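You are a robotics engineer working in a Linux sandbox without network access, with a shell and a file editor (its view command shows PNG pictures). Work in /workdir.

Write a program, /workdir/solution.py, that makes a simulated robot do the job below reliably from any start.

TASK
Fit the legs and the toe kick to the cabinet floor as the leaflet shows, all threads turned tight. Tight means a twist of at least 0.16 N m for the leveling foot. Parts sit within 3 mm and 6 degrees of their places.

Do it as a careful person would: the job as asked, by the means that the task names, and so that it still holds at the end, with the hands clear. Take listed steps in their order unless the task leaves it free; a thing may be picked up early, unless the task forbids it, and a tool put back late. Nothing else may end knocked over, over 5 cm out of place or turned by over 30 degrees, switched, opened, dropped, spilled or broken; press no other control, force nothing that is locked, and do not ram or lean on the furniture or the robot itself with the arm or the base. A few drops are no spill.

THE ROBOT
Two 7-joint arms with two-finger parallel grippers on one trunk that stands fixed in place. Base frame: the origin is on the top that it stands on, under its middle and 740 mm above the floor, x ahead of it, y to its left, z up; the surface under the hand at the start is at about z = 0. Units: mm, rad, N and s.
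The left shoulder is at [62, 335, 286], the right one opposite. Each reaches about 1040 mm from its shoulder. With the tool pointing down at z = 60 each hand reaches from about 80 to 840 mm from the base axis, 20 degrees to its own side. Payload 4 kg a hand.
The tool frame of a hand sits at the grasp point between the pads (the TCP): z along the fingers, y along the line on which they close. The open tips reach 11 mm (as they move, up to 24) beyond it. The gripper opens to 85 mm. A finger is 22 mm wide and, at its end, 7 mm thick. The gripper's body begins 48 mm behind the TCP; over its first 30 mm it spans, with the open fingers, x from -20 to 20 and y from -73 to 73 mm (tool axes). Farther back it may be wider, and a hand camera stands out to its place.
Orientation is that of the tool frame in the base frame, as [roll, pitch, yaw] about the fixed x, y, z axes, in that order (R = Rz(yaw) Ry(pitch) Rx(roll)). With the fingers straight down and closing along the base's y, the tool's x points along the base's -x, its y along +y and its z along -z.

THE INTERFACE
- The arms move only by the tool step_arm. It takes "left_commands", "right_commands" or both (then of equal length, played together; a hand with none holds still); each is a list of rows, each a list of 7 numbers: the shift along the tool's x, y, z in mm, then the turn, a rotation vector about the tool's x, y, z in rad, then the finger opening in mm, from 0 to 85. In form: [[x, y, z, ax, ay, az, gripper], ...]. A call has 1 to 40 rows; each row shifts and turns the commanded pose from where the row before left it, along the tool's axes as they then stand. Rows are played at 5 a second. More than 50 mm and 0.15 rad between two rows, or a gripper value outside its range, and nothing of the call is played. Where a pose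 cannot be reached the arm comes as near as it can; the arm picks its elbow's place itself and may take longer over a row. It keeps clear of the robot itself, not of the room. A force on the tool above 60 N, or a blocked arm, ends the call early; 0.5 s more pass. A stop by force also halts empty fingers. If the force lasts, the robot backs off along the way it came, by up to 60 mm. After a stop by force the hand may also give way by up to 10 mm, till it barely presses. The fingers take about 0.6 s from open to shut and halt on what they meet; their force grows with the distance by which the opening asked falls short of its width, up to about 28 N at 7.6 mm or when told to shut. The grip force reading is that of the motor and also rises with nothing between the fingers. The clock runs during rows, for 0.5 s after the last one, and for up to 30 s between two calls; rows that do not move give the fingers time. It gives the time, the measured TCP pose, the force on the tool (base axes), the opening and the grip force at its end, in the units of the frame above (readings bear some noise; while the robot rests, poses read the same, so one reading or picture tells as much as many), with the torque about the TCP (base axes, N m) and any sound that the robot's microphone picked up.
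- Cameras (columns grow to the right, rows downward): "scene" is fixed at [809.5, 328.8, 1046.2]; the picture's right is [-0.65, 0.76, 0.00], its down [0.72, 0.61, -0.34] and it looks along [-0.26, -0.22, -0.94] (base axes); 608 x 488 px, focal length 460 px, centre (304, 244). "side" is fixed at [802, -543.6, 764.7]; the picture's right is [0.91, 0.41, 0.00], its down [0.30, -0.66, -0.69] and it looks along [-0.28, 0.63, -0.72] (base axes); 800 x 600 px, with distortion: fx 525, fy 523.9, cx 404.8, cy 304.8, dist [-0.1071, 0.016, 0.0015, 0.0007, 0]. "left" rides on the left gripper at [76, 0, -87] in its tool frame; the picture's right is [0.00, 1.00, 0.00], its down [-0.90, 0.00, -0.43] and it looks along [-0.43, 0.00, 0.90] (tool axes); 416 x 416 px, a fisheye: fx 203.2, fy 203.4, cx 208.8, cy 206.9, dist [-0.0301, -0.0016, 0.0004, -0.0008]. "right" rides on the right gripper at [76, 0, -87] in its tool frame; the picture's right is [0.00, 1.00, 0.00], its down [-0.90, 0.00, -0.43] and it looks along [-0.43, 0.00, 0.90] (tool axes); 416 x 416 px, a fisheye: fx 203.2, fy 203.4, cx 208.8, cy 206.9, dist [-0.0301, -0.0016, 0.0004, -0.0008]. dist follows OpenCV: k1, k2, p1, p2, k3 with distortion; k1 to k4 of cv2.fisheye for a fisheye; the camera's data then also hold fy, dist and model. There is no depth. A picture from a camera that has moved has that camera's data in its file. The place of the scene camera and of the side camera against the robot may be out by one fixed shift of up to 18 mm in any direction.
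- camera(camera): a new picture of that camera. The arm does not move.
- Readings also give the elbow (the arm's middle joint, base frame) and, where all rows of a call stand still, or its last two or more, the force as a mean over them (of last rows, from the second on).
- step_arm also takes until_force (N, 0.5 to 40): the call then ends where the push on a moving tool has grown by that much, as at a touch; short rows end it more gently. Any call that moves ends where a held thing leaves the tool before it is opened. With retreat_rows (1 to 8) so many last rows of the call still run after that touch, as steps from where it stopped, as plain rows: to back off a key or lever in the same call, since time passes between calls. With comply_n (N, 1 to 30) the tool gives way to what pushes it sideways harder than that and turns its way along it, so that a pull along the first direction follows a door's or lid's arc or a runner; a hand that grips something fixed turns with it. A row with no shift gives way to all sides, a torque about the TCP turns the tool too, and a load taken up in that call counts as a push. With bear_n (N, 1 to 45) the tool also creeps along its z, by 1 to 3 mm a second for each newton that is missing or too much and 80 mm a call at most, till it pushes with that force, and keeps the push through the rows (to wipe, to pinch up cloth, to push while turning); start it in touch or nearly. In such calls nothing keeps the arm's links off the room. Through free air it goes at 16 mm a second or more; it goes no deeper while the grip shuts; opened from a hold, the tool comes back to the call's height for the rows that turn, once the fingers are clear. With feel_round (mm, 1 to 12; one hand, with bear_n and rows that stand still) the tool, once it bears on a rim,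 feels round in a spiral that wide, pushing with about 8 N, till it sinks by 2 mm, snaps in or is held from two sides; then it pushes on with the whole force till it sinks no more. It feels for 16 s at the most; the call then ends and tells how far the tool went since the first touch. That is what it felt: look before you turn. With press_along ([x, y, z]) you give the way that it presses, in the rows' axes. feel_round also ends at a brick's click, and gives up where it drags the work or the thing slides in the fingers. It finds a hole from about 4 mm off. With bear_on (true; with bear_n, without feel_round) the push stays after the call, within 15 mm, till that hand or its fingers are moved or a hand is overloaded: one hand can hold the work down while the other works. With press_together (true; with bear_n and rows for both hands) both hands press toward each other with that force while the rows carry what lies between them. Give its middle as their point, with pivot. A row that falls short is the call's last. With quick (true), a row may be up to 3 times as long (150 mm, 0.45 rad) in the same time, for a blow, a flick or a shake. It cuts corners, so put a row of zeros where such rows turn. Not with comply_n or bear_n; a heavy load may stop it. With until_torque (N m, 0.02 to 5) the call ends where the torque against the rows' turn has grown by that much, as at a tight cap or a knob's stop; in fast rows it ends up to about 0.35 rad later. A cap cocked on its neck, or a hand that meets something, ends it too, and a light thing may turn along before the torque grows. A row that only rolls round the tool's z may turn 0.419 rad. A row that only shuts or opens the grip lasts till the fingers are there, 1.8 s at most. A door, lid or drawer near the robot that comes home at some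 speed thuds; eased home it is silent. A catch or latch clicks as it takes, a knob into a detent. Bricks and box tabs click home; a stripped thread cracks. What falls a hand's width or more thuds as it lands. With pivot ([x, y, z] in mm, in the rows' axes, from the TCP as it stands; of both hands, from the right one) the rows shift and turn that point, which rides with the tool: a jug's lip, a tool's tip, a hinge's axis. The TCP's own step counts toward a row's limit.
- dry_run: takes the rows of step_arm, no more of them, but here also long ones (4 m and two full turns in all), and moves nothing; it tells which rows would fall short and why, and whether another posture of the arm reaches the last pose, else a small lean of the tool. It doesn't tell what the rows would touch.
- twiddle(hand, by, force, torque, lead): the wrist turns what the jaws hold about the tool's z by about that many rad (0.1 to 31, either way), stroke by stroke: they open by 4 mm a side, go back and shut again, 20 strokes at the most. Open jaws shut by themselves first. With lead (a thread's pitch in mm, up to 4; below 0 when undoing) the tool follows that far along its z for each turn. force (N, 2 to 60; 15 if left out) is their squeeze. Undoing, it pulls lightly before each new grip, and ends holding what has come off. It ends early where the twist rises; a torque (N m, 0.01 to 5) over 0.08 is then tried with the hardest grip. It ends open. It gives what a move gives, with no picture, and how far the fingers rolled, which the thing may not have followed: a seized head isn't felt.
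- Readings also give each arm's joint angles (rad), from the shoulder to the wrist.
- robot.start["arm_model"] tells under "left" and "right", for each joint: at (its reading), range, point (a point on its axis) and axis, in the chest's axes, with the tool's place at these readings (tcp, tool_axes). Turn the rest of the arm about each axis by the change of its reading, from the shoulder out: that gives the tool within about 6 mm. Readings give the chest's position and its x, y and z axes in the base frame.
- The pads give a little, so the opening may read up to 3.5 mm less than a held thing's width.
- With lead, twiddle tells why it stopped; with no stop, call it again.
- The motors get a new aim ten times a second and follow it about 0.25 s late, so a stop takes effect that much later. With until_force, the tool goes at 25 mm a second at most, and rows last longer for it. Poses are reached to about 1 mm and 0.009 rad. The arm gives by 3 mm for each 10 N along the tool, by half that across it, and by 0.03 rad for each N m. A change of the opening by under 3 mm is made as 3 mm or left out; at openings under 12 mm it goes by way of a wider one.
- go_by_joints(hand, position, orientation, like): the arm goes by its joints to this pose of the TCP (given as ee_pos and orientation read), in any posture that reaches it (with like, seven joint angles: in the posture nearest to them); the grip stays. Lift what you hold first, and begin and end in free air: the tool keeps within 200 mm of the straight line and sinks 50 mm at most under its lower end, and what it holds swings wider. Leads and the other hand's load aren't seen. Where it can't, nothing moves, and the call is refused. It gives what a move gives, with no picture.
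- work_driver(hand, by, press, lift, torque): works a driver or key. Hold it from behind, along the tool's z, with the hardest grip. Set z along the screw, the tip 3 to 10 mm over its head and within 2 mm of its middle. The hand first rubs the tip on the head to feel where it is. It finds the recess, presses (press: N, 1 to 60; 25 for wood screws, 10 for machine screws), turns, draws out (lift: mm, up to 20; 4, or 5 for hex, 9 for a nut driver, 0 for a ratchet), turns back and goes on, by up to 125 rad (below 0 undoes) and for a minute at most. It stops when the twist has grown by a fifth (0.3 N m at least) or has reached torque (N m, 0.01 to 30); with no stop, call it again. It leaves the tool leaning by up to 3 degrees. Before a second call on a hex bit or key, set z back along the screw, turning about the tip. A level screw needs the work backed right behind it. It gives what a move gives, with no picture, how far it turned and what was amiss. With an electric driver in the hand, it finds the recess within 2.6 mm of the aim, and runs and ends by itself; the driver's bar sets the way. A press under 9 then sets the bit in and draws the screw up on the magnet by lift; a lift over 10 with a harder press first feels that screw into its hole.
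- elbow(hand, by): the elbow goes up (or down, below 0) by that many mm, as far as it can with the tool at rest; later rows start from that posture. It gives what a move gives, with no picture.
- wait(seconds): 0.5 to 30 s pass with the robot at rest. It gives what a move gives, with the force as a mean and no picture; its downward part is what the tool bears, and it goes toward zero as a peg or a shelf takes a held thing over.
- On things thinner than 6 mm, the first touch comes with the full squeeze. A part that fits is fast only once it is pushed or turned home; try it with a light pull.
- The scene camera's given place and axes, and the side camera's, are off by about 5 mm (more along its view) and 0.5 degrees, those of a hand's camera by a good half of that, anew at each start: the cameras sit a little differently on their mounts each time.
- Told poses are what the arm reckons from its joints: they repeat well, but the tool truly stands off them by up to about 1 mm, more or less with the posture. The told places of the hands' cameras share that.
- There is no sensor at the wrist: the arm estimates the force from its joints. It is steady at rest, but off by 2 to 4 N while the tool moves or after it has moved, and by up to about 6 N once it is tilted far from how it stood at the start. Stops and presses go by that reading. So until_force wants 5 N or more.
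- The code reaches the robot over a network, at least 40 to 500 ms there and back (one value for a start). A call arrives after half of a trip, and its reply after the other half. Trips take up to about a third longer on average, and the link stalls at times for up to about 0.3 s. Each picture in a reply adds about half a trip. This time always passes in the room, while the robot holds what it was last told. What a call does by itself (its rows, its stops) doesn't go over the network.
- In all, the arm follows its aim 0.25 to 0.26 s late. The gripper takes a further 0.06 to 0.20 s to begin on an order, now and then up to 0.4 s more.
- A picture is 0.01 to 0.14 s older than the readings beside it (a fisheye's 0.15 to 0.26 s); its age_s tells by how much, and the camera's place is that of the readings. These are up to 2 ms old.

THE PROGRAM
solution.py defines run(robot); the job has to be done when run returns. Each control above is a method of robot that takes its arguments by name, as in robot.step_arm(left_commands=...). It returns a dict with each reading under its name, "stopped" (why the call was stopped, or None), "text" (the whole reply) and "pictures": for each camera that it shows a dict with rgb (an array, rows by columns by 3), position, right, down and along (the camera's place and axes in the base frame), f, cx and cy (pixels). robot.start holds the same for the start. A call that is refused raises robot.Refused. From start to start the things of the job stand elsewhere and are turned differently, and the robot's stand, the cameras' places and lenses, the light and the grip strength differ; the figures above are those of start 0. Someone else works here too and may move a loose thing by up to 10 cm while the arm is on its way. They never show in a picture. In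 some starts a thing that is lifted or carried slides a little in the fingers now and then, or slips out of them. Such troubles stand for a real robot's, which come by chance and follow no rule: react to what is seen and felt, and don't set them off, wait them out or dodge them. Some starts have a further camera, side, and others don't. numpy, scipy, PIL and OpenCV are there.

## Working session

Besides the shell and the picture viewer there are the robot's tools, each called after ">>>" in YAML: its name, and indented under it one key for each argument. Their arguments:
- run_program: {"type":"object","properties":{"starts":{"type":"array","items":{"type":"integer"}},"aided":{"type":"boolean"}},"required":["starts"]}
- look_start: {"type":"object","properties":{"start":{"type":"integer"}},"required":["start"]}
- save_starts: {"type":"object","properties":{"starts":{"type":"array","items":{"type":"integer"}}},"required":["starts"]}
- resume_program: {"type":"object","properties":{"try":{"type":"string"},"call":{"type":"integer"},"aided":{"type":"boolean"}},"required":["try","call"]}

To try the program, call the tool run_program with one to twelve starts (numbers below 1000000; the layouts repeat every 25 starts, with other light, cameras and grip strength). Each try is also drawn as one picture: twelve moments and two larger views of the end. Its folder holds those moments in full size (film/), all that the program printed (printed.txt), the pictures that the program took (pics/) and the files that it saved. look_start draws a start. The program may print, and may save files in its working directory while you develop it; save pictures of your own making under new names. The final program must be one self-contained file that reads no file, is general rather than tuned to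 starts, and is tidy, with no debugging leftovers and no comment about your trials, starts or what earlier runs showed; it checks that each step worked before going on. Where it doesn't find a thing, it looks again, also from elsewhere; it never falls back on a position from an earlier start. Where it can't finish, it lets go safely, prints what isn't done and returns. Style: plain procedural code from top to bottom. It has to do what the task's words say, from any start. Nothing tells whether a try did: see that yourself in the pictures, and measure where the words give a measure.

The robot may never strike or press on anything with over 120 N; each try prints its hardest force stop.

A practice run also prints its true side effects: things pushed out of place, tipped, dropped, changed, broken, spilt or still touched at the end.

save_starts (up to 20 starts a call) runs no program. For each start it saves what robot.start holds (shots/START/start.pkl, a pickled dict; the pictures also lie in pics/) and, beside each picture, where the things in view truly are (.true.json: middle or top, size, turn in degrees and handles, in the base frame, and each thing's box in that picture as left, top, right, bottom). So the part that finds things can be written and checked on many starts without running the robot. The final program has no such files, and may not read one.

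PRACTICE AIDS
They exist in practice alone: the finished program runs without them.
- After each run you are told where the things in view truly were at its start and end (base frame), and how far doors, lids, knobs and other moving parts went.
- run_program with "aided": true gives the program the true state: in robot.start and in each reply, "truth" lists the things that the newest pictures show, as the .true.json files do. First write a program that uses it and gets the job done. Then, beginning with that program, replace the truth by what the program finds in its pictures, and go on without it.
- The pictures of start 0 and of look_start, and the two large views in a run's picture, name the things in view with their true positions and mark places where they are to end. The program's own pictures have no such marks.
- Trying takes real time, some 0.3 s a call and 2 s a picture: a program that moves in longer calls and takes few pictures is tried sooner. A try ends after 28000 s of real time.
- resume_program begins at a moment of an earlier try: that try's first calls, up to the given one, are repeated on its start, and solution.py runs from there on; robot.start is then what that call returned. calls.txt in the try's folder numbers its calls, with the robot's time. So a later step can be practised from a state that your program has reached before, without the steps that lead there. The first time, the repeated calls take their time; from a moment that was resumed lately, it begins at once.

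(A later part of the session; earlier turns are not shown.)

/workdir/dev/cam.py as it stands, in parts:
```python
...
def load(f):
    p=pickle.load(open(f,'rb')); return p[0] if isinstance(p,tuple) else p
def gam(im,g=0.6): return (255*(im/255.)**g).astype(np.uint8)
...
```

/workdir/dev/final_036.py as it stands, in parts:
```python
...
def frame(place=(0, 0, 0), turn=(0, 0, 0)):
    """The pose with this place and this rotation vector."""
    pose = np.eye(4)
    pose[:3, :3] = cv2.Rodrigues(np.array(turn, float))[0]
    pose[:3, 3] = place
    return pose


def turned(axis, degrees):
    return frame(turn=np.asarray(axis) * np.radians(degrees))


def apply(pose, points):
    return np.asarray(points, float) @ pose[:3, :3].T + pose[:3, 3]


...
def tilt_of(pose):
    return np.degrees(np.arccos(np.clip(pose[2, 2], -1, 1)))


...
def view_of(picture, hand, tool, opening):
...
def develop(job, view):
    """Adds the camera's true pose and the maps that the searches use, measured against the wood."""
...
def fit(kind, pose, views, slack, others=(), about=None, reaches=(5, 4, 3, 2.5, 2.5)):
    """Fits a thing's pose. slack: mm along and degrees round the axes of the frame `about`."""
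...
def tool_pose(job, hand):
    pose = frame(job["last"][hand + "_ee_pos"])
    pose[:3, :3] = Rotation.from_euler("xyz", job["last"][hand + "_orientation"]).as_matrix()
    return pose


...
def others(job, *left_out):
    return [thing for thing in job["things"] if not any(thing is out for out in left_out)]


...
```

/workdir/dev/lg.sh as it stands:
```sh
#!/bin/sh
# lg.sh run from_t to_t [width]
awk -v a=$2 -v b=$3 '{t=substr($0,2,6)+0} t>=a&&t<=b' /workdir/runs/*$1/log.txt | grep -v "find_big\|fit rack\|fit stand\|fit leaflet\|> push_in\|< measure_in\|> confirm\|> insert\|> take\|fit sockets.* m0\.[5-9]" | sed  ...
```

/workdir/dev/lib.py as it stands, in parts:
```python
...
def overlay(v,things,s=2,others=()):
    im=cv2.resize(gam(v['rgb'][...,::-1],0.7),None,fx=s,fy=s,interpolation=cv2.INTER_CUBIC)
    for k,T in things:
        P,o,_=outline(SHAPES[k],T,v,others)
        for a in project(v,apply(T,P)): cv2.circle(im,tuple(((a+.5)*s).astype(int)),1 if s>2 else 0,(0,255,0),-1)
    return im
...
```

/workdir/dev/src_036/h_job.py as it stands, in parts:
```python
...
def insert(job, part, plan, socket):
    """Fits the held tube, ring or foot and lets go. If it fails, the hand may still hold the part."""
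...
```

>>> run_program:
  starts: [156,150]
  aided: true

```text
start 156: the program ran to its end; ended at 1169 s after 396 calls; force stops 0; side effects: none; picture: runs/038_start156/film.png
truly, at the start (base frame, mm): cabinet floor middle [465.0, 14.0, 23.0], turned 96.0 degrees; leg tube middle [555.0, -437.0, 45.0], turned 68.0 degrees; leg tube middle [611.0, -257.0, 45.0], turned 23.0 degrees; leg tube middle [415.0, -315.0, 49.0], turned 90.0 degrees; leg tube middle [295.0, -276.0, 45.0], turned 104.0 degrees; toe kick ring middle [548.0, 440.0, 44.0], turned 90.0 degrees; toe kick ring middle [463.0, 440.0, 44.0], turned 90.0 degrees; toe kick board middle [335.0, 345.0, 77.0], turned 90.0 degrees; leveling foot middle [550.0, 270.0, 27.0], turned 90.0 degrees; leveling foot middle [550.0, 355.0, 27.0], turned 90.0 degrees; leveling foot middle [458.0, 521.0, 21.0], turned -131.0 degrees; leveling foot middle [465.0, 355.0, 27.0], turned 90.0 degrees; foot rack middle [450.0, 355.0, 26.0], turned 90.0 degrees; leg stand middle [460.0, -270.0, 10.0], turned 90.0 degrees; cabinet leg leaflet middle [173.0, 49.0, 133.0], turned 91.0 degrees
truly, at the end (base frame, mm): cabinet floor middle [465.0, 14.0, 23.0], turned 96.0 degrees; leg tube middle [527.0, 126.0, 63.0], turned 96.0 degrees; leg tube middle [383.0, 112.0, 63.0], turned 96.0 degrees; leg tube middle [547.0, -83.0, 63.0], turned 96.0 degrees; leg tube middle [404.0, -97.0, 63.0], turned 96.0 degrees; toe kick ring middle [555.0, -83.0, 50.0], turned 96.0 degrees; toe kick ring middle [535.0, 127.0, 50.0], turned 96.0 degrees; toe kick board middle [576.0, 25.0, 61.0], turned 96.0 degrees; leveling foot middle [547.0, -83.0, 101.0], turned 80.0 degrees; leveling foot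 middle [383.0, 112.0, 101.0], turned -40.0 degrees; leveling foot middle [404.0, -97.0, 101.0], turned 126.0 degrees; leveling foot middle [527.0, 126.0, 101.0], turned 80.0 degrees; foot rack middle [450.0, 355.0, 26.0], turned 90.0 degrees; leg stand middle [460.0, -270.0, 10.0], turned 90.0 degrees
time 1169.2 calls 396 cpu 94

start 150: the program ran to its end; ended at 1165 s after 401 calls; force stops 0; side effects: none; picture: runs/038_start150/film.png
truly, at the start (base frame, mm): cabinet floor middle [521.0, 7.0, 23.0], turned 94.0 degrees; leg tube middle [360.0, -251.0, 45.0], turned 4.0 degrees; leg tube middle [619.0, -199.0, 45.0], turned 101.0 degrees; leg tube middle [465.0, -315.0, 49.0], turned 90.0 degrees; leg tube middle [644.0, -322.0, 45.0], turned -86.0 degrees; toe kick ring middle [597.0, 440.0, 44.0], turned 90.0 degrees; toe kick ring middle [512.0, 440.0, 44.0], turned 90.0 degrees; toe kick board middle [385.0, 345.0, 77.0], turned 90.0 degrees; leveling foot middle [586.0, 557.0, 21.0], turned -37.0 degrees; leveling foot middle [232.0, 374.0, 21.0], turned 169.0 degrees; leveling foot middle [415.0, 553.0, 21.0], turned -152.0 degrees; leveling foot middle [515.0, 355.0, 27.0], turned 90.0 degrees; foot rack middle [500.0, 355.0, 26.0], turned 90.0 degrees; cabinet leg leaflet middle [195.0, 49.0, 133.0], turned 93.0 degrees; leg stand middle [510.0, -270.0, 10.0], turned 90.0 degrees
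truly, at the end (base frame, mm): cabinet floor middle [521.0, 7.0, 23.0], turned 94.0 degrees; leg tube middle [456.0, -103.0, 63.0], turned 2.0 degrees; leg tube middle [585.0, 117.0, 63.0], turned 94.0 degrees; leg tube middle [600.0, -92.0, 63.0], turned -176.0 degrees; leg tube middle [441.0, 107.0, 63.0], turned 4.0 degrees; toe kick ring middle [591.0, 118.0, 50.0], turned 95.0 degrees; toe kick ring middle [609.0, -91.0, 50.0], turned 95.0 degrees; toe kick board middle [631.0, 15.0, 61.0], turned 95.0 degrees; leveling foot middle [600.0, -92.0, 101.0], turned -41.0 degrees; leveling foot middle [441.0, 107.0, 101.0], turned 138.0 degrees; leveling foot middle [456.0, -103.0, 101.0], turned 76.0 degrees; leveling foot middle [585.0, 117.0, 101.0], turned 79.0 degrees; foot rack middle [500.0, 355.0, 26.0], turned 90.0 degrees; leg stand middle [510.0, -270.0, 10.0], turned 90.0 degrees
time 1165.1 calls 401 cpu 93
```

```bash
cd /workdir; ls runs | tail -5; diff -rq src dev/src_036 && echo "src unchanged"; awk '$1>=436 && $1<=500 {printf "%s:%s:%s ", $1,$2,substr($4,1,3)}' runs/036_start156/calls.txt; echo; ls runs/036_start156/pics/*.png | tail -26 | xargs -n1 basename | tr '\n' ' '; grep -c "left the tool" runs/038_*/log.txt
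```

```text
036_start156
036_start157
037_start151
038_start150
038_start156
src unchanged
436:1398.0:ste 437:1400.0:ste 438:1400.4:cam 439:1409.3:go_ 440:1409.6:cam 441:1414.6:go_ 442:1415.0:cam 443:1418.7:go_ 444:1419.9:ste 445:1420.2:cam 446:1421.8:ste 447:1423.9:go_ 448:1425.2:ste 449:1425.5:cam 450:1427.1:ste 451:1431.8:go_ 452:1433.0:ste 453:1433.4:cam 454:1435.1:ste 455:1437.7:ste 456:1439.1:ste 457:1441.6:ste 458:1445.6:go_ 459:1446.9:ste 460:1447.2:cam 461:1449.1:ste 462:1452.0:ste 463:1456.0:ste 464:1456.3:cam 465:1458.4:ste 466:1459.7:ste 467:1460.9:ste 468:1462.1:ste 469:1464.6:ste 470:1466.5:ste 471:1468.2:ste 472:1469.3:ste 473:1471.1:ste 474:1472.2:ste 475:1474.0:ste 476:1475.0:ste 477:1476.7:ste 478:1477.9:ste 479:1480.0:ste 480:1481.4:ste 481:1482.7:ste 482:1486.4:ste 483:1486.7:cam 484:1488.9:ste 485:1490.1:ste 486:1491.4:ste 487:1492.6:ste 488:1494.8:ste 489:1497.9:ste 490:1499.3:ste 491:1501.1:ste 492:1502.2:ste 493:1503.9:ste 494:1504.9:ste 495:1506.8:ste 496:1507.8:ste 497:1509.7:ste 498:1510.9:ste 499:1513.0:ste 500:1514.4:ste 
449_left.png 457_left.png 477_left.png 480_left.png 490_left.png 492_left.png 494_left.png 497_left.png 501_left.png 505_left.png 513_left.png 517_left.png 536_left.png 556_left.png 576_left.png 587_left.png 608_left.png 635_left.png 637_left.png 640_left.png 645_left.png 648_left.png 655_left.png 659_left.png 670_left.png 673_left.png runs/038_start150/log.txt:0
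runs/038_start156/log.txt:0
```

```bash
cd /workdir; cat > solution.py <<'E'
import pickle
def run(robot):
    print("\n".join(l for l in robot.start["text"].split("\n") if not l.startswith(("right", "chest"))))
    R = [robot.start]
    for c in ("left", "scene"):
        R.append(robot.camera(camera=c))
    pickle.dump(R, open("state.pkl", "wb"))
    for o in R[1].get("truth") or []:
        print(o["name"], o["centre"], o.get("yaw"), o.get("tilt"))
E
```

```text
(no output)
```

>>> resume_program:
  try: "runs/036_start156"
  call: 477
  aided: true

```text
start 156: the program ran to its end; ended at 1478 s after 2 calls; force stops 0; side effects: lg kick is still touched; picture: runs/039_start156/film.png
truly, at the start (base frame, mm): cabinet floor middle [465.0, 14.0, 23.0], turned 96.0 degrees; leg tube middle [555.0, -437.0, 45.0], turned 68.0 degrees; leg tube middle [611.0, -257.0, 45.0], turned 23.0 degrees; leg tube middle [415.0, -315.0, 49.0], turned 90.0 degrees; leg tube middle [295.0, -276.0, 45.0], turned 104.0 degrees; toe kick ring middle [548.0, 440.0, 44.0], turned 90.0 degrees; toe kick ring middle [463.0, 440.0, 44.0], turned 90.0 degrees; toe kick board middle [335.0, 345.0, 77.0], turned 90.0 degrees; leveling foot middle [550.0, 270.0, 27.0], turned 90.0 degrees; leveling foot middle [550.0, 355.0, 27.0], turned 90.0 degrees; leveling foot middle [458.0, 521.0, 21.0], turned -131.0 degrees; leveling foot middle [465.0, 355.0, 27.0], turned 90.0 degrees; foot rack middle [450.0, 355.0, 26.0], turned 90.0 degrees; leg stand middle [460.0, -270.0, 10.0], turned 90.0 degrees; cabinet leg leaflet middle [173.0, 49.0, 133.0], turned 91.0 degrees
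truly, at the end (base frame, mm): cabinet floor middle [465.0, 14.0, 23.0], turned 96.0 degrees; leg tube middle [383.0, 112.0, 63.0], turned -175.0 degrees; leg tube middle [527.0, 126.0, 63.0], turned 96.0 degrees; leg tube middle [548.0, -82.0, 63.0], turned -174.0 degrees; leg tube middle [403.0, -97.0, 63.0], turned 95.0 degrees; toe kick ring middle [555.0, -81.0, 51.0], turned 96.0 degrees; toe kick ring middle [535.0, 127.0, 50.0], turned 96.0 degrees; toe kick board middle [577.0, 26.0, 70.0], turned 95.0 degrees; leveling foot middle [549.0, -81.0, 102.0], turned 79.0 degrees; leveling foot middle [403.0, -97.0, 101.0], turned -14.0 degrees; leveling foot middle [527.0, 126.0, 101.0], turned -147.0 degrees; leveling foot middle [383.0, 112.0, 101.0], turned -39.0 degrees; leg stand middle [460.0, -270.0, 10.0], turned 90.0 degrees; foot rack middle [450.0, 355.0, 26.0], turned 90.0 degrees; cabinet leg leaflet middle [173.0, 49.0, 133.0], turned 91.0 degrees
time: 1476.7
left_ee_pos: [582.3, 24.3, 104.5]
left_orientation: [3.131, -0.003, -1.477]
left_force: [1.0, -3.3, -2.8]
left_ft_torque: [0.25, 0.42, 0.04]
left_grip_width: 12.0
left_finger_force: 31.3
left_joint angles: [0.513, 0.885, -0.021, 1.145, 0.007, 1.121, 0.946]
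left_elbow: [346.0, 175.1, 553.0]
left joints allow a turn about the tool's z of: [2.618, -4.538]
stopped in row 4 (left hand): the force on the tool changed by as much as was asked; the commanded pose now lies on the row's line, as far along as the tool got
cabinet floor [465.0, 14.0, 23.0] 96.0 0
leg tube [383.0, 112.0, 63.0] -175.0 0
leg tube [527.0, 126.0, 63.0] 96.0 1
leg tube [548.0, -82.0, 63.0] -174.0 2
leg tube [403.0, -97.0, 63.0] 95.0 0
toe kick ring [555.0, -81.0, 51.0] 96.0 4
toe kick ring [535.0, 127.0, 50.0] 96.0 1
toe kick board [577.0, 26.0, 70.0] 95.0 4
leveling foot [549.0, -81.0, 102.0] 79.0 2
leveling foot [403.0, -97.0, 101.0] -14.0 0
leveling foot [528.0, 126.0, 101.0] -147.0 1
leveling foot [383.0, 112.0, 101.0] -39.0 0
leg stand [460.0, -270.0, 10.0] 90.0 0
foot rack [450.0, 355.0, 26.0] 90.0 0
cabinet leg leaflet [173.0, 49.0, 133.0] 91.0 0
```

```bash
cd /workdir; python3 - <<'E'
import pickle,cv2,numpy as np,sys
sys.path.insert(0,'dev')
from cam import gam
R=pickle.load(open('runs/039_start156/state.pkl','rb'))
for o in R[1]['truth']:
    if 'board' in o['name'] or 'ring' in o['name']: print({k:v for k,v in o.items() if k not in('box',)})
ims=[cv2.imread('runs/036_start156/pics/%s_left.png'%n) for n in (501,505,513,517,536,659)]
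ims[0]=R[1]['pictures']['left']['rgb'][...,::-1]
ims=[cv2.resize(gam(i,0.7)[60:330,70:350],None,fx=1.8,fy=1.8,interpolation=cv2.INTER_CUBIC) for i in ims]
cv2.imwrite('v.png',np.vstack([np.hstack(ims[:3]),np.hstack(ims[3:])]))
E
```

```text
{'name': 'toe kick ring', 'centre': [555.0, -81.0, 51.0], 'size': [41.0, 56.0, 20.0], 'yaw': 96.0, 'tilt': 4, 'foot_top_z': [40.0, 63.0]}
{'name': 'toe kick ring', 'centre': [535.0, 127.0, 50.0], 'size': [41.0, 56.0, 20.0], 'yaw': 96.0, 'tilt': 1, 'foot_top_z': [40.0, 61.0]}
{'name': 'toe kick board', 'centre': [577.0, 26.0, 70.0], 'size': [300.0, 22.0, 85.0], 'yaw': 95.0, 'tilt': 4, 'foot_top_z': [18.0, 121.0]}
```

View /workdir/v.png

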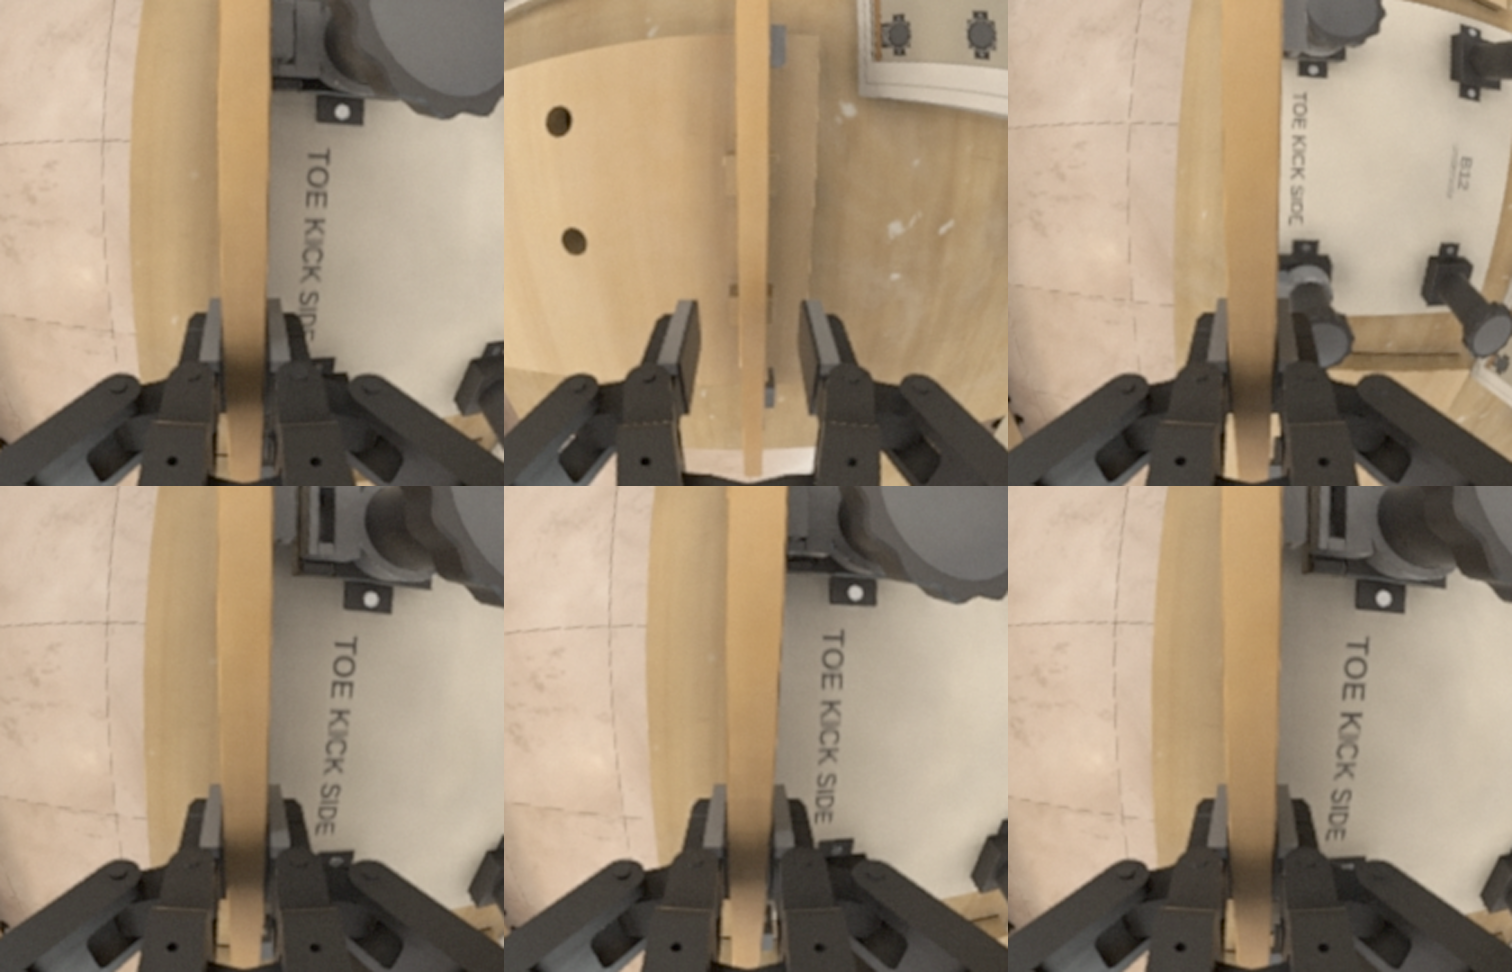

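```bash
cd /workdir; cp dev/final_036.py solution.py; ls runs/038_start156 | grep job_ | sort -t_ -k2 -n | tail -3; dev/lg.sh 038_start156 1085 1200 170 | tail -22; cd dev; cat > t35.py <<'E'
from lib import *
fs=sorted(glob.glob('/workdir/runs/038_start156/job_*.pkl'),key=lambda f:int(f.split('job_')[1][:-4])); job=pickle.load(open(fs[-1],'rb')); board,plan=job['dev']
R=pickle.load(open('/workdir/runs/039_start156/state.pkl','rb')); job['last']=R[0]
v=develop(job,view_of(R[1]['pictures']['left'],'left',tool_pose(job,'left'),12))
pads=v['tool']@frame((0,0,10)); P=v['tool']@board['held']; print('expected',P[:3,3],tilt_of(P))
for tip in (0,4,-4,8,-8):
    G=pads@turned(Y,tip)@inverse(pads)@P
    pose,m=fit('board',G,[v],(0.3,0.7,1,0.3,4,0.3),others(job,board),pads)
    print(tip,apply(pose,[(0,105,0),(0,-105,0)])[:,2],np.degrees(np.arcsin(pose[2,1])).round(1),round(m,2))
cv2.imwrite('/workdir/v.png',overlay(v,[('board',fit('board',P,[v],(0.3,0.7,1,0.3,4,0.3),others(job,board),pads)[0])],2,others(job,board)))
E
python3 t35.py
```

```text
job_341.pkl
job_354.pkl
job_373.pkl
[1104.7 #361] fit ring 1 (527.5 125.7 40.4|y4.7 t0.5) m0.64 d [-1. 0.3 -0.6] err[1. -0.6 0.3] dyaw -0.3 tt 0
[1104.7 #361] < confirm => True
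[1110.2 #365] fit ring 1 (547.9 -83.6 39.7|y5.5 t0.5) m0.71 d [-1.1 -0.4 -0.2] err[1.3 0.1 -0.3] dyaw -0.5 tt 0
[1110.2 #365] < confirm => True
[1118.0 #369] fit board 1 (341.7 343.0 32.9|y-0.0 t0.2) m0.61 d [0. -1.3 -0.1] err[2. -2.2 -1.6] dyaw -0.0 tt 0
[1126.6 #373] < take => True
[1126.6 #373] > hang_board board(341.8 342.9 112.4|y-0.3 t0.6) plan<left w12 o36 cost1.0 lean0>
[1141.6 #379] * left {'until_force': 6} p [591.9 26.4 89.2] F [-0.4 -0.5 -1.6] w 12.0 dt4.7 row 19: TOUCH
[1141.6 #379] lower 2 6 => 10.29
[1141.6 #380] fit board 1 (591.7 26.4 17.9|y5.9 t0.0) m0.10 d [0.1 0. -0.1] err[-0. -2.1 -0.6] dyaw -0.1 tt 0
[1141.6 #380] fit hooks 1 (591.6 27.3 17.9|y5.9 t0.0) m0.23 d [-0.1 1. 0. ] err[-0.1 -1.2 -0.6] dyaw -0.1 tt 0
[1141.6 #380] fit hooks 1 (592.0 23.8 17.9|y5.9 t0.0) m0.08 d [-0.2 2.4 0. ] err[0.2 -4.7 -0.6] dyaw -0.1 tt 0
[1141.6 #380] fit hooks 1 (591.2 31.4 17.9|y5.9 t0.0) m0.00 d [-0. 0. 0.] err[-0.5 2.9 -0.6] dyaw -0.1 tt 0
[1141.6 #380] fit hooks 1 (592.8 15.6 17.9|y5.9 t0.0) m0.11 d [0.1 -0.8 -0. ] err[1.1 -12.8 -0.6] dyaw -0.1 tt 0
[1141.6 #380] fit hooks 1 (590.7 36.3 17.9|y5.9 t0.0) m0.00 d [-0. 0. 0.] err[-1.1 7.8 -0.6] dyaw -0.1 tt 0
[1141.6 #380] fit ring 1 (547.8 -84.5 39.7|y5.9 t0.5) m0.75 d [0.7 0. 0. ] err[1.3 -0.7 -0.3] dyaw -0.1 tt 0
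[1150.2 #385] lower 2 6 => -0.56
[1153.2 #387] lower 2 8 => 2.14
[1154.5 #388] < push_home left board(580.7 24.9 22.9|y5.5 t0.1) (581.0 24.3 18.0|y5.5 t0.0) => 0.14
[1158.2 #390] < hang_board => True
[1162.7 #394] fit board 2 (582.6 24.4 17.3|y5.4 t0.1) m0.61 d [2.4 0.4 -0.7] err[1.8 -1.1 -1.3] dyaw -0.6 tt 0
[1162.7 #394] < confirm => True
expected [581.57  23.86  31.59] 0.6307845699714565
0 [33.97 29.02] 1.4 0.4
4 [25.77 37.81] -3.3 0.32
-4 [41.22 22.43] 5.1 0.79
8 [15.6  49.52] -9.3 0.37
-8 [42.89 21.07] 6.0 0.71
```

```bash
cd /workdir; ls; cmp solution.py dev/final_036.py && echo same; wc -l solution.py src/* ; cat mk.sh; ls runs | tail -20
```

```text
dev
lst.py
m_scene.png
mk.sh
pics
runs
shots
solution.py
src
start0
v.png
v2.png
v3.png
same
  1850 solution.py
   151 src/a_geometry.py
   112 src/b_things.py
   188 src/c_sight.py
   239 src/d_search.py
   121 src/e_motion.py
   271 src/f_plans.py
   238 src/g_looks.py
   530 src/h_job.py
  3700 total
#!/bin/sh
cd /workdir; cat src/[a-z]_*.py "$@" > solution.py; python3 -m pyflakes solution.py 2>/dev/null | head; python3 -c "import ast;ast.parse(open('/workdir/solution.py').read())"
033_start144
033_start145
034_start138
035_start138
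036_start146
036_start147
036_start148
036_start149
036_start150
036_start151
036_start152
036_start153
036_start154
036_start155
036_start156
036_start157
037_start151
038_start150
038_start156
039_start156
```

```bash
cd /workdir; cat src/a_geometry.py src/b_things.py src/c_sight.py
```

```text
"""Fits the legs and the toe kick to a cabinet floor.

Order of the leaflet: four leg tubes into the sockets, two rings over the tubes of the toe kick
side, four leveling feet screwed tight, the toe kick board hooked into the rings.

Every thing is a model made of convex solids. The hand cameras find the models in their pictures;
the same models tell which grips are free. Lengths are in mm, and a pose is a 4 x 4 matrix.
"""
import functools
import itertools

import cv2
import numpy as np
from numpy.linalg import inv as inverse
from scipy import ndimage
from scipy.spatial.transform import Rotation

X, Y, Z = np.eye(3)
HANDS = ("left", "right")


# ---------------------------------------------------------------- poses

def frame(place=(0, 0, 0), turn=(0, 0, 0)):
    """The pose with this place and this rotation vector."""
    pose = np.eye(4)
    pose[:3, :3] = cv2.Rodrigues(np.array(turn, float))[0]
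    pose[:3, 3] = place
    return pose


def turned(axis, degrees):
    return frame(turn=np.asarray(axis) * np.radians(degrees))


def apply(pose, points):
    return np.asarray(points, float) @ pose[:3, :3].T + pose[:3, 3]


def unit(vectors):
    return vectors / (np.linalg.norm(vectors, axis=-1, keepdims=True) + 1e-12)


def apart(first, second):
    """The level distance between two places."""
    return np.linalg.norm(np.subtract(first, second)[..., :2], axis=-1)


def rotation_vector(matrix):
    return Rotation.from_matrix(matrix[:3, :3]).as_rotvec()


def swing(start, end):
    """The rotation vector of the shortest turn from one direction to another."""
    axis = np.cross(start, end)
    if np.linalg.norm(axis) < 1e-9:
        axis = np.cross(start, X if abs(start[0]) < 0.9 else Y) * 1e-9
    return axis / np.linalg.norm(axis) * np.arctan2(np.linalg.norm(axis), start @ end)


def yaw_of(pose):
    return np.degrees(np.arctan2(pose[1, 0] - pose[0, 1], pose[0, 0] + pose[1, 1]))


def tilt_of(pose):
    return np.degrees(np.arccos(np.clip(pose[2, 2], -1, 1)))


# ---------------------------------------------------------------- models

def rectangle(x0, x1, y0, y1):
    return np.array([[x0, y0], [x1, y0], [x1, y1], [x0, y1]], float)


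def circle(radius, corners=24):
    angles = np.arange(corners) * 2 * np.pi / corners
    return radius * np.stack([np.cos(angles), np.sin(angles)], 1)


def edge_samples(starts, ends, first, second, spacing):
    """Rows of: point, direction of its edge, and the two vectors that belong to that edge."""
    rows = []
    for a, b, u, v in zip(starts, ends, first, second):
        count = int(np.linalg.norm(b - a) / spacing + 0.987)
        points = a + (np.arange(count)[:, None] + 0.5) / max(count, 1) * (b - a)
        rows.append(np.hstack([points, np.tile(np.r_[unit(b - a), u, v], (count, 1))]))
    return np.vstack(rows).reshape(-1, 4, 3)


def prism(outline, z0, z1, pose=np.eye(4), spacing=2.5):
    """A convex solid: an anticlockwise outline drawn up from z0 to z1, then put at the pose."""
    count = len(outline)
    low, high = (apply(pose, np.c_[outline, np.full(count, z)]) for z in (z0, z1))
    up = np.tile(pose[:3, 2], (count, 1))
    sides = unit(np.cross(np.roll(low, -1, 0) - low, up))
    normals = np.vstack([sides, up[0], -up[0]])
    edges = edge_samples(np.vstack([low, high, low]),
                         np.vstack([np.roll(low, -1, 0), np.roll(high, -1, 0), high]),
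                         np.vstack([sides, sides, sides]),
                         np.vstack([-up, up, np.roll(sides, 1, 0)]), spacing)
    corners = np.vstack([low, high])
    radius = np.linalg.norm(corners - corners.mean(0), axis=1).max()
    return {"normals": normals, "offsets": (corners @ normals.T).max(0), "edges": edges,
            "hull": np.vstack([corners, edges[::4, 0]]) if radius > 50 else corners,
            "middle": corners.mean(0), "radius": radius}


def opening_rim(outline, z, pose=np.eye(4), spacing=2.0):
    """The rim of a dark opening in a face that looks along the pose's z."""
    points = apply(pose, np.c_[outline, np.full(len(outline), z)])
    ends = np.roll(points, -1, 0)
    up = np.tile(pose[:3, 2], (len(points), 1))
    return edge_samples(points, ends, up, unit(np.cross(ends - points, up)), spacing)


def model(solids, rims=(), contrast="light", dark=True):
    """Solids, rims of openings in them, the map that outlines them, and whether they are dark in it."""
    hull = np.vstack([solid["hull"] for solid in solids])
    ends = np.cumsum([len(solid["hull"]) for solid in solids])
    middle = (hull.min(0) + hull.max(0)) / 2
    return {"solids": list(solids), "edges": np.vstack([solid["edges"] for solid in solids]),
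            "rims": np.vstack(list(rims) + [np.zeros((0, 4, 3))]), "contrast": contrast, "dark": dark,
            "hull": hull, "spans": list(zip(np.r_[0, ends[:-1]], ends)), "middle": middle,
            "radius": np.linalg.norm(hull - middle, axis=1).max()}


def distance_to(shape, pose, points):
    """How far each point lies outside the shape (at least); below zero inside it."""
    local = apply(inverse(pose), points)
    return np.min([(local @ solid["normals"].T - solid["offsets"]).max(-1)
                   for solid in shape["solids"]], axis=0)


def entry_of_rays(shape, pose, origin, ends):
    """The share of the way from origin to each end at which the ray meets the shape, or inf."""
    back = inverse(pose)
    origin = apply(back, origin)
    rays = apply(back, ends) - origin
    squares = (rays * rays).sum(1)
    entry = np.full(len(rays), np.inf)
    for solid in shape["solids"]:
        towards = solid["middle"] - origin
        near = np.nonzero(towards @ towards - np.maximum(rays @ towards, 0) ** 2 / squares
                          < solid["radius"] ** 2)[0]
        if len(near):
            rates = rays[near] @ solid["normals"].T + 1e-12
            shares = (solid["offsets"] - solid["normals"] @ origin) / rates
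            first = np.where(rates < 0, shares, 0).max(1).clip(0)
            last = np.where(rates > 0, shares, np.inf).min(1)
            entry[near] = np.minimum(entry[near], np.where(first < last, first, np.inf))
    return entry


# ---------------------------------------------------------------- the things of the job

SOCKETS = [(72, 105), (72, -105), (-72, 105), (-72, -105)]      # the first two: toe kick side
PANEL_TOP, SOCKET_TOP, TUBE_LENGTH, FOOT_LENGTH, BOARD_HEIGHT = 18, 40, 90, 42, 85
THREAD, TONGUE = 12, 14.5           # how far a foot screws in, and a tongue goes into its slot
SLOT = (29.7, 0, 20)                # the mouth of a ring's slot


def socket_solids(x, y):
    at = frame((x, y, 0))
    solids = [prism(rectangle(-22, 35.6 if x > 0 else 22, -22, 22), PANEL_TOP, SOCKET_TOP, at),
              prism(rectangle(-12, 12, -36, 36), PANEL_TOP, 21, at)]
    if x > 0:
        solids += [prism(rectangle(24, 35.6, side - 2.6, side + 2.6), 30, 46, at)
                   for side in (-19.4, 19.4)]
    return solids


def lobes():
    """Six pointed bars whose ends are the twelve lobes of a foot's head."""
    half = np.array([[21.8, -5.5], [24.3, -1], [24.3, 1], [21.8, 5.5]])
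    return [prism(np.vstack([half, -half]), 28.5, 41.3, turned(Z, angle)) for angle in range(0, 180, 30)]


def ring_wall():
    """Twelve pieces that leave the bore open."""
    arc = circle(1)[:3]
    return [prism(np.vstack([20.5 * arc, 16.8 * arc[[2, 0]]]), 0, 20, turned(Z, angle))
            for angle in range(0, 360, 30)]


def hook_solids(y):
    """Plate, bridge and tongue."""
    return [prism(rectangle(-7.6, -6, y - 13.5, y + 13.5), 42, 66.5, spacing=1.5),
            prism(rectangle(-15.5, -6, y - 9.2, y + 9.2), 43, 51.4, spacing=1.5),
            prism(rectangle(-15.5, -11.9, y - 9.2, y + 9.2), 27.5, 51.4, spacing=1.5)]


SLAB = prism(rectangle(-6, 6, -150, 150), 0, BOARD_HEIGHT, spacing=4)
LUG = prism(rectangle(17.5, 35.4, -15.1, 15.1), 0, 20)
SLOT_RIM = opening_rim(rectangle(27, 32.4, -10.7, 10.7), 20)
SHAPES = {
    "tube": model([prism(rectangle(-10.8, 10.8, -10.8, 10.8), 0, 22, spacing=1.2),
                   prism(circle(15.9), 22, TUBE_LENGTH)], [opening_rim(circle(10.3), TUBE_LENGTH)]),
    "ring": model([prism(circle(20.5), 0, 20), LUG], [SLOT_RIM, opening_rim(circle(16.6), 20)], "woody"),
    "held ring": model(ring_wall() + [LUG], [SLOT_RIM], "backdrop"),
    "foot": model([prism(circle(9.4, 16), 0, 29), prism(circle(19.5, 12), 29, FOOT_LENGTH)] + lobes()),
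    "slab": model([SLAB]),
    "hooks": model(hook_solids(105) + hook_solids(-105), contrast="bright"),
    "board": model([SLAB] + hook_solids(105) + hook_solids(-105), contrast="blue", dark=False),
    "sockets": model(sum((socket_solids(x, y) for x, y in SOCKETS), [])),
    "floor": model([prism(rectangle(-130, 130, -150, 150), 0, PANEL_TOP, spacing=8)]
                   + sum((socket_solids(x, y) for x, y in SOCKETS), [])),
    "rack": model([prism(rectangle(-150, 150, -130, 130), 0, 34, spacing=8),
                   prism(rectangle(-124, -96, -66, 46), 34, 52, spacing=200)], dark=False),
    "stand": model([prism(rectangle(-95, 95, -100, 100), 0, 20, spacing=8)], dark=False),
    "leaflet": model([prism(np.array([[-96, 0], [97, 0], [-96, 266]]), -210, 210, turned(X, 90), 12)],
                     dark=False),
    "arm base": model([prism(circle(52, 12), 0, 340, spacing=100)]),
}
FLAT_TOPS = {"floor": PANEL_TOP, "rack": 34, "stand": 20}
TALL_THINGS = ("board", "leaflet", "arm base")
# How a part can rest: its tilt, how deep it stands in a hole, and the odds of that.
RESTS = {"tube": [(0, 0, 1), (0, 16, 1), (90, 0, 1), (180, 0, 0.8)], "ring": [(0, 0, 1), (90, 0, 0.8)],
         "foot": [(0, 0, 1), (0, 28, 1), (61, 0, 1), (90, 0, 1), (180, 0, 0.9)],
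         "board": [(0, 0, 1), (90, 0, 0.9), (-80, 0, 0.9)]}
# The places on a part that a look at it is aimed at.
MARKS = {"tube": [(0, 0, 45)], "ring": [(20, 0, 20)], "foot": [(0, 0, 30)],
         "board": [(-16, 105, 52), (-16, -105, 52)]}
LIKE_TURNS = {"tube": (0, 22, 45, 67), "foot": (0, 10, 20)}
# How a part can sit round or in a tube: how far along it and how tilted, and the headings that differ.
ON_LEG = {"ring": ([(25, 0), (42, 0), (62, 0), (82, 0), (82, 16), (82, -16)], range(0, 360, 15)),
          "foot": ([(74, 0)], (0, 10, 20))}
DARK_PARTS = {"tube": "tube", "ring": "ring", "foot": "foot", "floor": "sockets", "board": "hooks"}


# ---------------------------------------------------------------- the gripper

def finger_tip(opening):
    """How far the finger tips reach beyond the TCP."""
    return np.sqrt(57.5 ** 2 - (opening / 2 - 5.7) ** 2) - 33.2


@functools.lru_cache(maxsize=None)
def gripper_shape(opening):
    """The gripper with its wrist and camera in the tool frame, at an opening in whole mm."""
    tip, pad = finger_tip(opening), opening / 2
    joint = np.array([pad + 7.5, tip - 44.3])
    closing = np.arcsin(36.8 / 57.5) - np.arcsin((pad - 5.7) / 57.5)
    crank = np.array([30.6, -84]) + 31.8 * np.array([np.cos(closing - 0.13), np.sin(closing - 0.13)])
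    pins = np.array([joint, joint + (18.2, -6.8), crank, (30.6, -84), (13, -77.5)])
    links = (pins[:, None] + circle(7, 8)).reshape(-1, 2)
    finger = np.array([[pad, tip], [pad + 7.5, tip], [pad + 14, tip - 38], [pad, tip - 42]])
    across = np.array([[0, 0, 1, 0], [1, 0, 0, 0], [0, 1, 0, 0], [0, 0, 0, 1]], float)
    solids = []
    for side in (1, -1):
        for outline, half in ((finger, 11), (links, 20)):
            hull = cv2.convexHull((outline * (side, 1)).astype(np.float32))[:, 0].astype(float)
            solids.append(prism(hull, -half, half, across, 6))
    solids.append(prism(circle(1, 12) * (38, 44), -140, -63, spacing=12))
    seen = model(solids)
    solids += [prism(rectangle(40, 100, -24, 24), -122, -72, spacing=8),        # camera and bracket
               prism(rectangle(20, 80, -8, 8), -122, -72, spacing=15),
               prism(rectangle(40, 100, -46, 46), -165, -128, spacing=12),      # housing behind it
               prism(rectangle(-59, -30, -17, 17), -118, -74, spacing=8),       # box opposite to it
               prism(circle(50, 12), -260, -125, spacing=30), prism(circle(72, 12), -350, -260, spacing=30)]
    return {"seen": seen, "whole": model(solids), "points": model(solids)["edges"][:, 0]}


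SHAPES["gripper"] = gripper_shape(85)["whole"]


# ---------------------------------------------------------------- pictures

def project(view, points, camera=None):
    """Where points lie in a hand camera's fisheye picture."""
    camera = view["camera"] if camera is None else camera
    local = (points - camera[:3, 3]) @ camera[:3, :3]
    off_axis = np.hypot(local[..., 0], local[..., 1]) + 1e-9
    angle = np.minimum(np.arctan2(off_axis, local[..., 2]), 1.5)
    k, square = view["dist"], angle * angle
    scale = angle * (1 + square * (k[0] + square * (k[1] + square * (k[2] + square * k[3])))) / off_axis
    return local[..., :2] * scale[..., None] * view["focal"] + view["centre"]


def sample(image, pixels, smooth=cv2.INTER_LINEAR):
    """The image's values at a two-dimensional array of pixels; zero outside it."""
    return cv2.remap(image, pixels.astype(np.float32), None, smooth)


def paint(mask, view, shape, pose, lowest=-np.inf):
    """Fills the shape's silhouette into a mask, without what lies under the lowest height."""
    points = apply(pose, shape["hull"])
    points[:, 2] = np.maximum(points[:, 2], lowest)
    pixels = np.round(project(view, points) * 16).astype(np.int32)
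    for first, last in shape["spans"]:
        cv2.fillConvexPoly(mask, cv2.convexHull(pixels[first:last]), 1, cv2.LINE_8, 4)
    return mask


def widened(mask, pixels):
    return cv2.dilate(mask, cv2.getStructuringElement(cv2.MORPH_ELLIPSE, (2 * pixels + 1,) * 2))


def view_of(picture, hand, tool, opening):
    told = frame(picture["position"])
    axes = np.stack([picture["right"], picture["down"], picture["along"]], 1)
    told[:3, :3] = Rotation.from_matrix(axes).as_matrix()
    return {"hand": hand, "told": told, "camera": told, "tool": tool, "opening": opening,
            "rgb": picture["rgb"], "dist": np.array(picture["dist"], float),
            "focal": np.array([picture["f"], picture.get("fy", picture["f"])], float),
            "centre": np.array([picture["cx"], picture["cy"]], float)}


def unhidden(view, margin):
    """The pixels inside the lens circle that the own gripper leaves free."""
    height, width = view["rgb"].shape[:2]
    gripper = gripper_shape(int(np.clip(round(view["opening"]), 0, 85)))["seen"]
    hidden = widened(paint(np.zeros((height, width), np.uint8), view, gripper, view["tool"]), margin)
    rows, columns = np.ogrid[:height, :width]
    return (hidden == 0) & (np.hypot(columns - width / 2, rows - height / 2) < 0.475 * width)


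def wood_colour(views):
    """The colour that this camera gives the table's wood."""
    spots = np.stack(np.meshgrid(np.arange(200, 680, 10), np.arange(-520, 520, 10), [0]), -1)[:, :, 0]
    colours = []
    for view in views:
        pixels = project(view, spots)
        colours.append(sample(view["rgb"], pixels)[sample(unhidden(view, 12).astype(np.uint8), pixels) > 0])
    colours = np.vstack(colours).astype(float)
    warmth = (colours[:, 0] - colours[:, 2]) / (colours[:, 0] + colours[:, 2] + 20)
    return np.median(colours[warmth > np.median(warmth)], axis=0)


def develop(job, view):
    """Adds the camera's true pose and the maps that the searches use, measured against the wood."""
    view["camera"] = view["told"] @ job["mounts"][view["hand"]]
    red, green, blue = np.moveaxis(cv2.GaussianBlur(view["rgb"].astype(np.float32), (0, 0), 0.7)
                                   / job["wood"][view["hand"]].astype(np.float32), 2, 0)
    grey = (blue + 0.02) / (red + 0.02)
    view["bright"], view["blue"] = (red + green + blue) / 3, blue
    view["woody"] = (1.75 * red - blue) / 0.75
    view["light"] = (view["woody"] + view["bright"]) / 2
    view["backdrop"] = view["woody"] + 1.5 * np.clip(view["bright"] - 1.1, 0, 1)
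    view["dark"] = (np.clip(np.maximum(0.66 - view["light"], grey - red - 0.54) / 0.2, 0, 1)
                    * np.clip(0.4 + np.maximum((grey - 1.03) / 0.3, (0.34 - red) / 0.2), 0.3, 1))
    view["pale"] = np.clip((view["light"] - 0.9) / 0.35, 0, 1)
    view["paper"] = np.clip((grey - 1.2) / 0.15, 0, 1)
    view["white"] = np.clip((blue - 1.5) / 0.4, 0, 1) * view["paper"]
    view["orange"] = 0.35 + 0.65 * np.clip((0.93 - grey) / 0.09, 0, 1) * np.clip(red / 0.2 - 2.7, 0, 1)
    view["free"] = unhidden(view, 3).astype(np.float32)
    return view


# ---------------------------------------------------------------- fitting a model to its edges

def outline(shape, pose, view, others):
    """The points of the shape's visible outline and rims (own frame), the way out of it, and
    which of the points belong to the outline."""
    eye = view["camera"][:3, 3]
    own_eye = apply(inverse(pose), eye)
    edges, rims = shape["edges"], shape["rims"]
    facing = np.einsum("nij,nj->ni", edges[:, 2:], edges[:, 0] - own_eye)
    edges = edges[facing[:, 0] * facing[:, 1] < 0]
    rims = rims[(rims[:, 2] * unit(rims[:, 0] - own_eye)).sum(1) < -0.3]
    both = np.vstack([edges, rims])
    points, is_edge = both[:, 0], np.arange(len(both)) < len(edges)
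    out = unit(np.cross(both[:, 1], points - own_eye))
    out *= np.sign((out * (both[:, 3] + both[:, 2] * is_edge[:, None])).sum(1))[:, None]
    pixel = np.linalg.norm(points - own_eye, axis=1, keepdims=True) / view["focal"][0]
    beside = apply(pose, points + 3 * pixel * out)
    good = np.where(is_edge, np.isinf(entry_of_rays(shape, pose, eye, beside))
                    & np.isinf(entry_of_rays(shape, pose, eye, apply(pose, points + 0.3 * out))),
                    entry_of_rays(shape, pose, eye, apply(pose, points)) > 0.995)
    for other in others:
        entry = entry_of_rays(SHAPES[other["kind"]], other["pose"], eye, beside)
        good &= entry > 0.995
        if other["kind"] in DARK_PARTS:
            good &= ~is_edge | np.isinf(entry_of_rays(SHAPES[DARK_PARTS[other["kind"]]],
                                                      other["pose"], eye, beside))
    return points[good], out[good], is_edge[good]


def find_edges(view, shape, points, out, is_edge, reach):
    """Looks along the way out for the step from dark to light. Gives pixel, normal and weight."""
    pixels = project(view, points)
    normals = unit(project(view, points + 0.5 * out) - pixels)
    steps = np.arange(-reach, reach + 0.01, 0.5)
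    track = pixels[:, None] + normals[:, None] * steps[:, None]
    slope = np.gradient(np.where(is_edge[:, None], sample(view[shape["contrast"]], track, cv2.INTER_CUBIC),
                                 sample(view["bright"], track, cv2.INTER_CUBIC)), 0.5, axis=1)
    if not shape["dark"]:
        slope = 2 * np.abs(slope)
    best = (slope * np.exp(-0.5 * (steps / reach) ** 2))[:, 1:-1].argmax(1) + 1
    before, peak, after = (slope[np.arange(len(best)), best + shift] for shift in (-1, 0, 1))
    offset = steps[best] + np.clip(0.25 * (before - after) / np.minimum(before - 2 * peak + after, -1e-6),
                                   -0.5, 0.5)
    free = sample(view["free"], track).min(1) > 0.99
    weight = (peak >= np.maximum(before, after)) * np.clip((peak - 0.025) / 0.06, 0, 1)
    return (pixels + normals * offset[:, None])[free], normals[free], weight[free], free


def solve(shape, poses_at, views, slack, reaches, others=()):
    """Finds the values for which poses_at(values, view) = (camera, thing) fits the edges.

    slack tells how far from zero each value may well be. Also gives the share of the outline
    that lies on an edge in the end.
    """
    slack = np.array(slack, float)
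    values, nudges, matched = np.zeros(len(slack)), np.diag(np.minimum(slack * 0.01, 1e-2)), 0
    for reach in reaches:
        matrix, pull = np.diag(slack ** -2), -values * slack ** -2
        good = total = 0
        for view in views:
            camera, pose = poses_at(values, view)
            moved = dict(view, camera=camera)
            points, out, is_edge = outline(shape, pose, moved, others)
            if len(points) < 4:
                continue
            found, normals, weight, free = find_edges(moved, shape, apply(pose, points),
                                                      out @ pose[:3, :3].T, is_edge, reach)
            misses = np.array([((found - project(view, apply(pose, points[free]), camera)) * normals).sum(1)
                               for camera, pose in (poses_at(values + nudge, view)
                                                    for nudge in [0, *nudges])])
            rates = (misses[0] - misses[1:]) / nudges.diagonal()[:, None]
            good, total = good + (weight * (np.abs(misses[0]) < 1)).sum(), total + len(weight)
            weight = weight / (1 + (5 * misses[0] / reach) ** 2)
            matrix += (rates * weight) @ rates.T
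            pull += (rates * weight) @ misses[0]
        values = values + np.linalg.solve(matrix, pull)
        matched = good / max(total, 30)
    return values, matched


def fit(kind, pose, views, slack, others=(), about=None, reaches=(5, 4, 3, 2.5, 2.5)):
    """Fits a thing's pose. slack: mm along and degrees round the axes of the frame `about`."""
    if about is None:
        about = frame(apply(pose, SHAPES[kind]["middle"]))
    local = inverse(about) @ pose

    def poses_at(values, view):
        return view["camera"], about @ frame(values[:3], np.radians(values[3:])) @ local

    values, matched = solve(SHAPES[kind], poses_at, views, slack, reaches, others)
    return poses_at(values, views[0])[1], matched


def calibrate(job, hand, floor, views):
    """Finds how the hand's camera sits on its mount, together with the floor's pose."""
    def poses_at(values, view):
        return (view["camera"] @ frame(values[:3], np.radians(values[3:6])),
                floor @ frame((*values[6:8], 0), Z * np.radians(values[8])))

    values, matched = solve(SHAPES["sockets"], poses_at, views, [4, 4, 5, 0.4, 0.4, 0.4, 15, 15, 5],
                            (9, 8, 6, 4, 3, 2.5, 2.5))
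    job["mounts"][hand] = job["mounts"][hand] @ frame(values[:3], np.radians(values[3:6]))
    return poses_at(values, views[0])[1], matched
```

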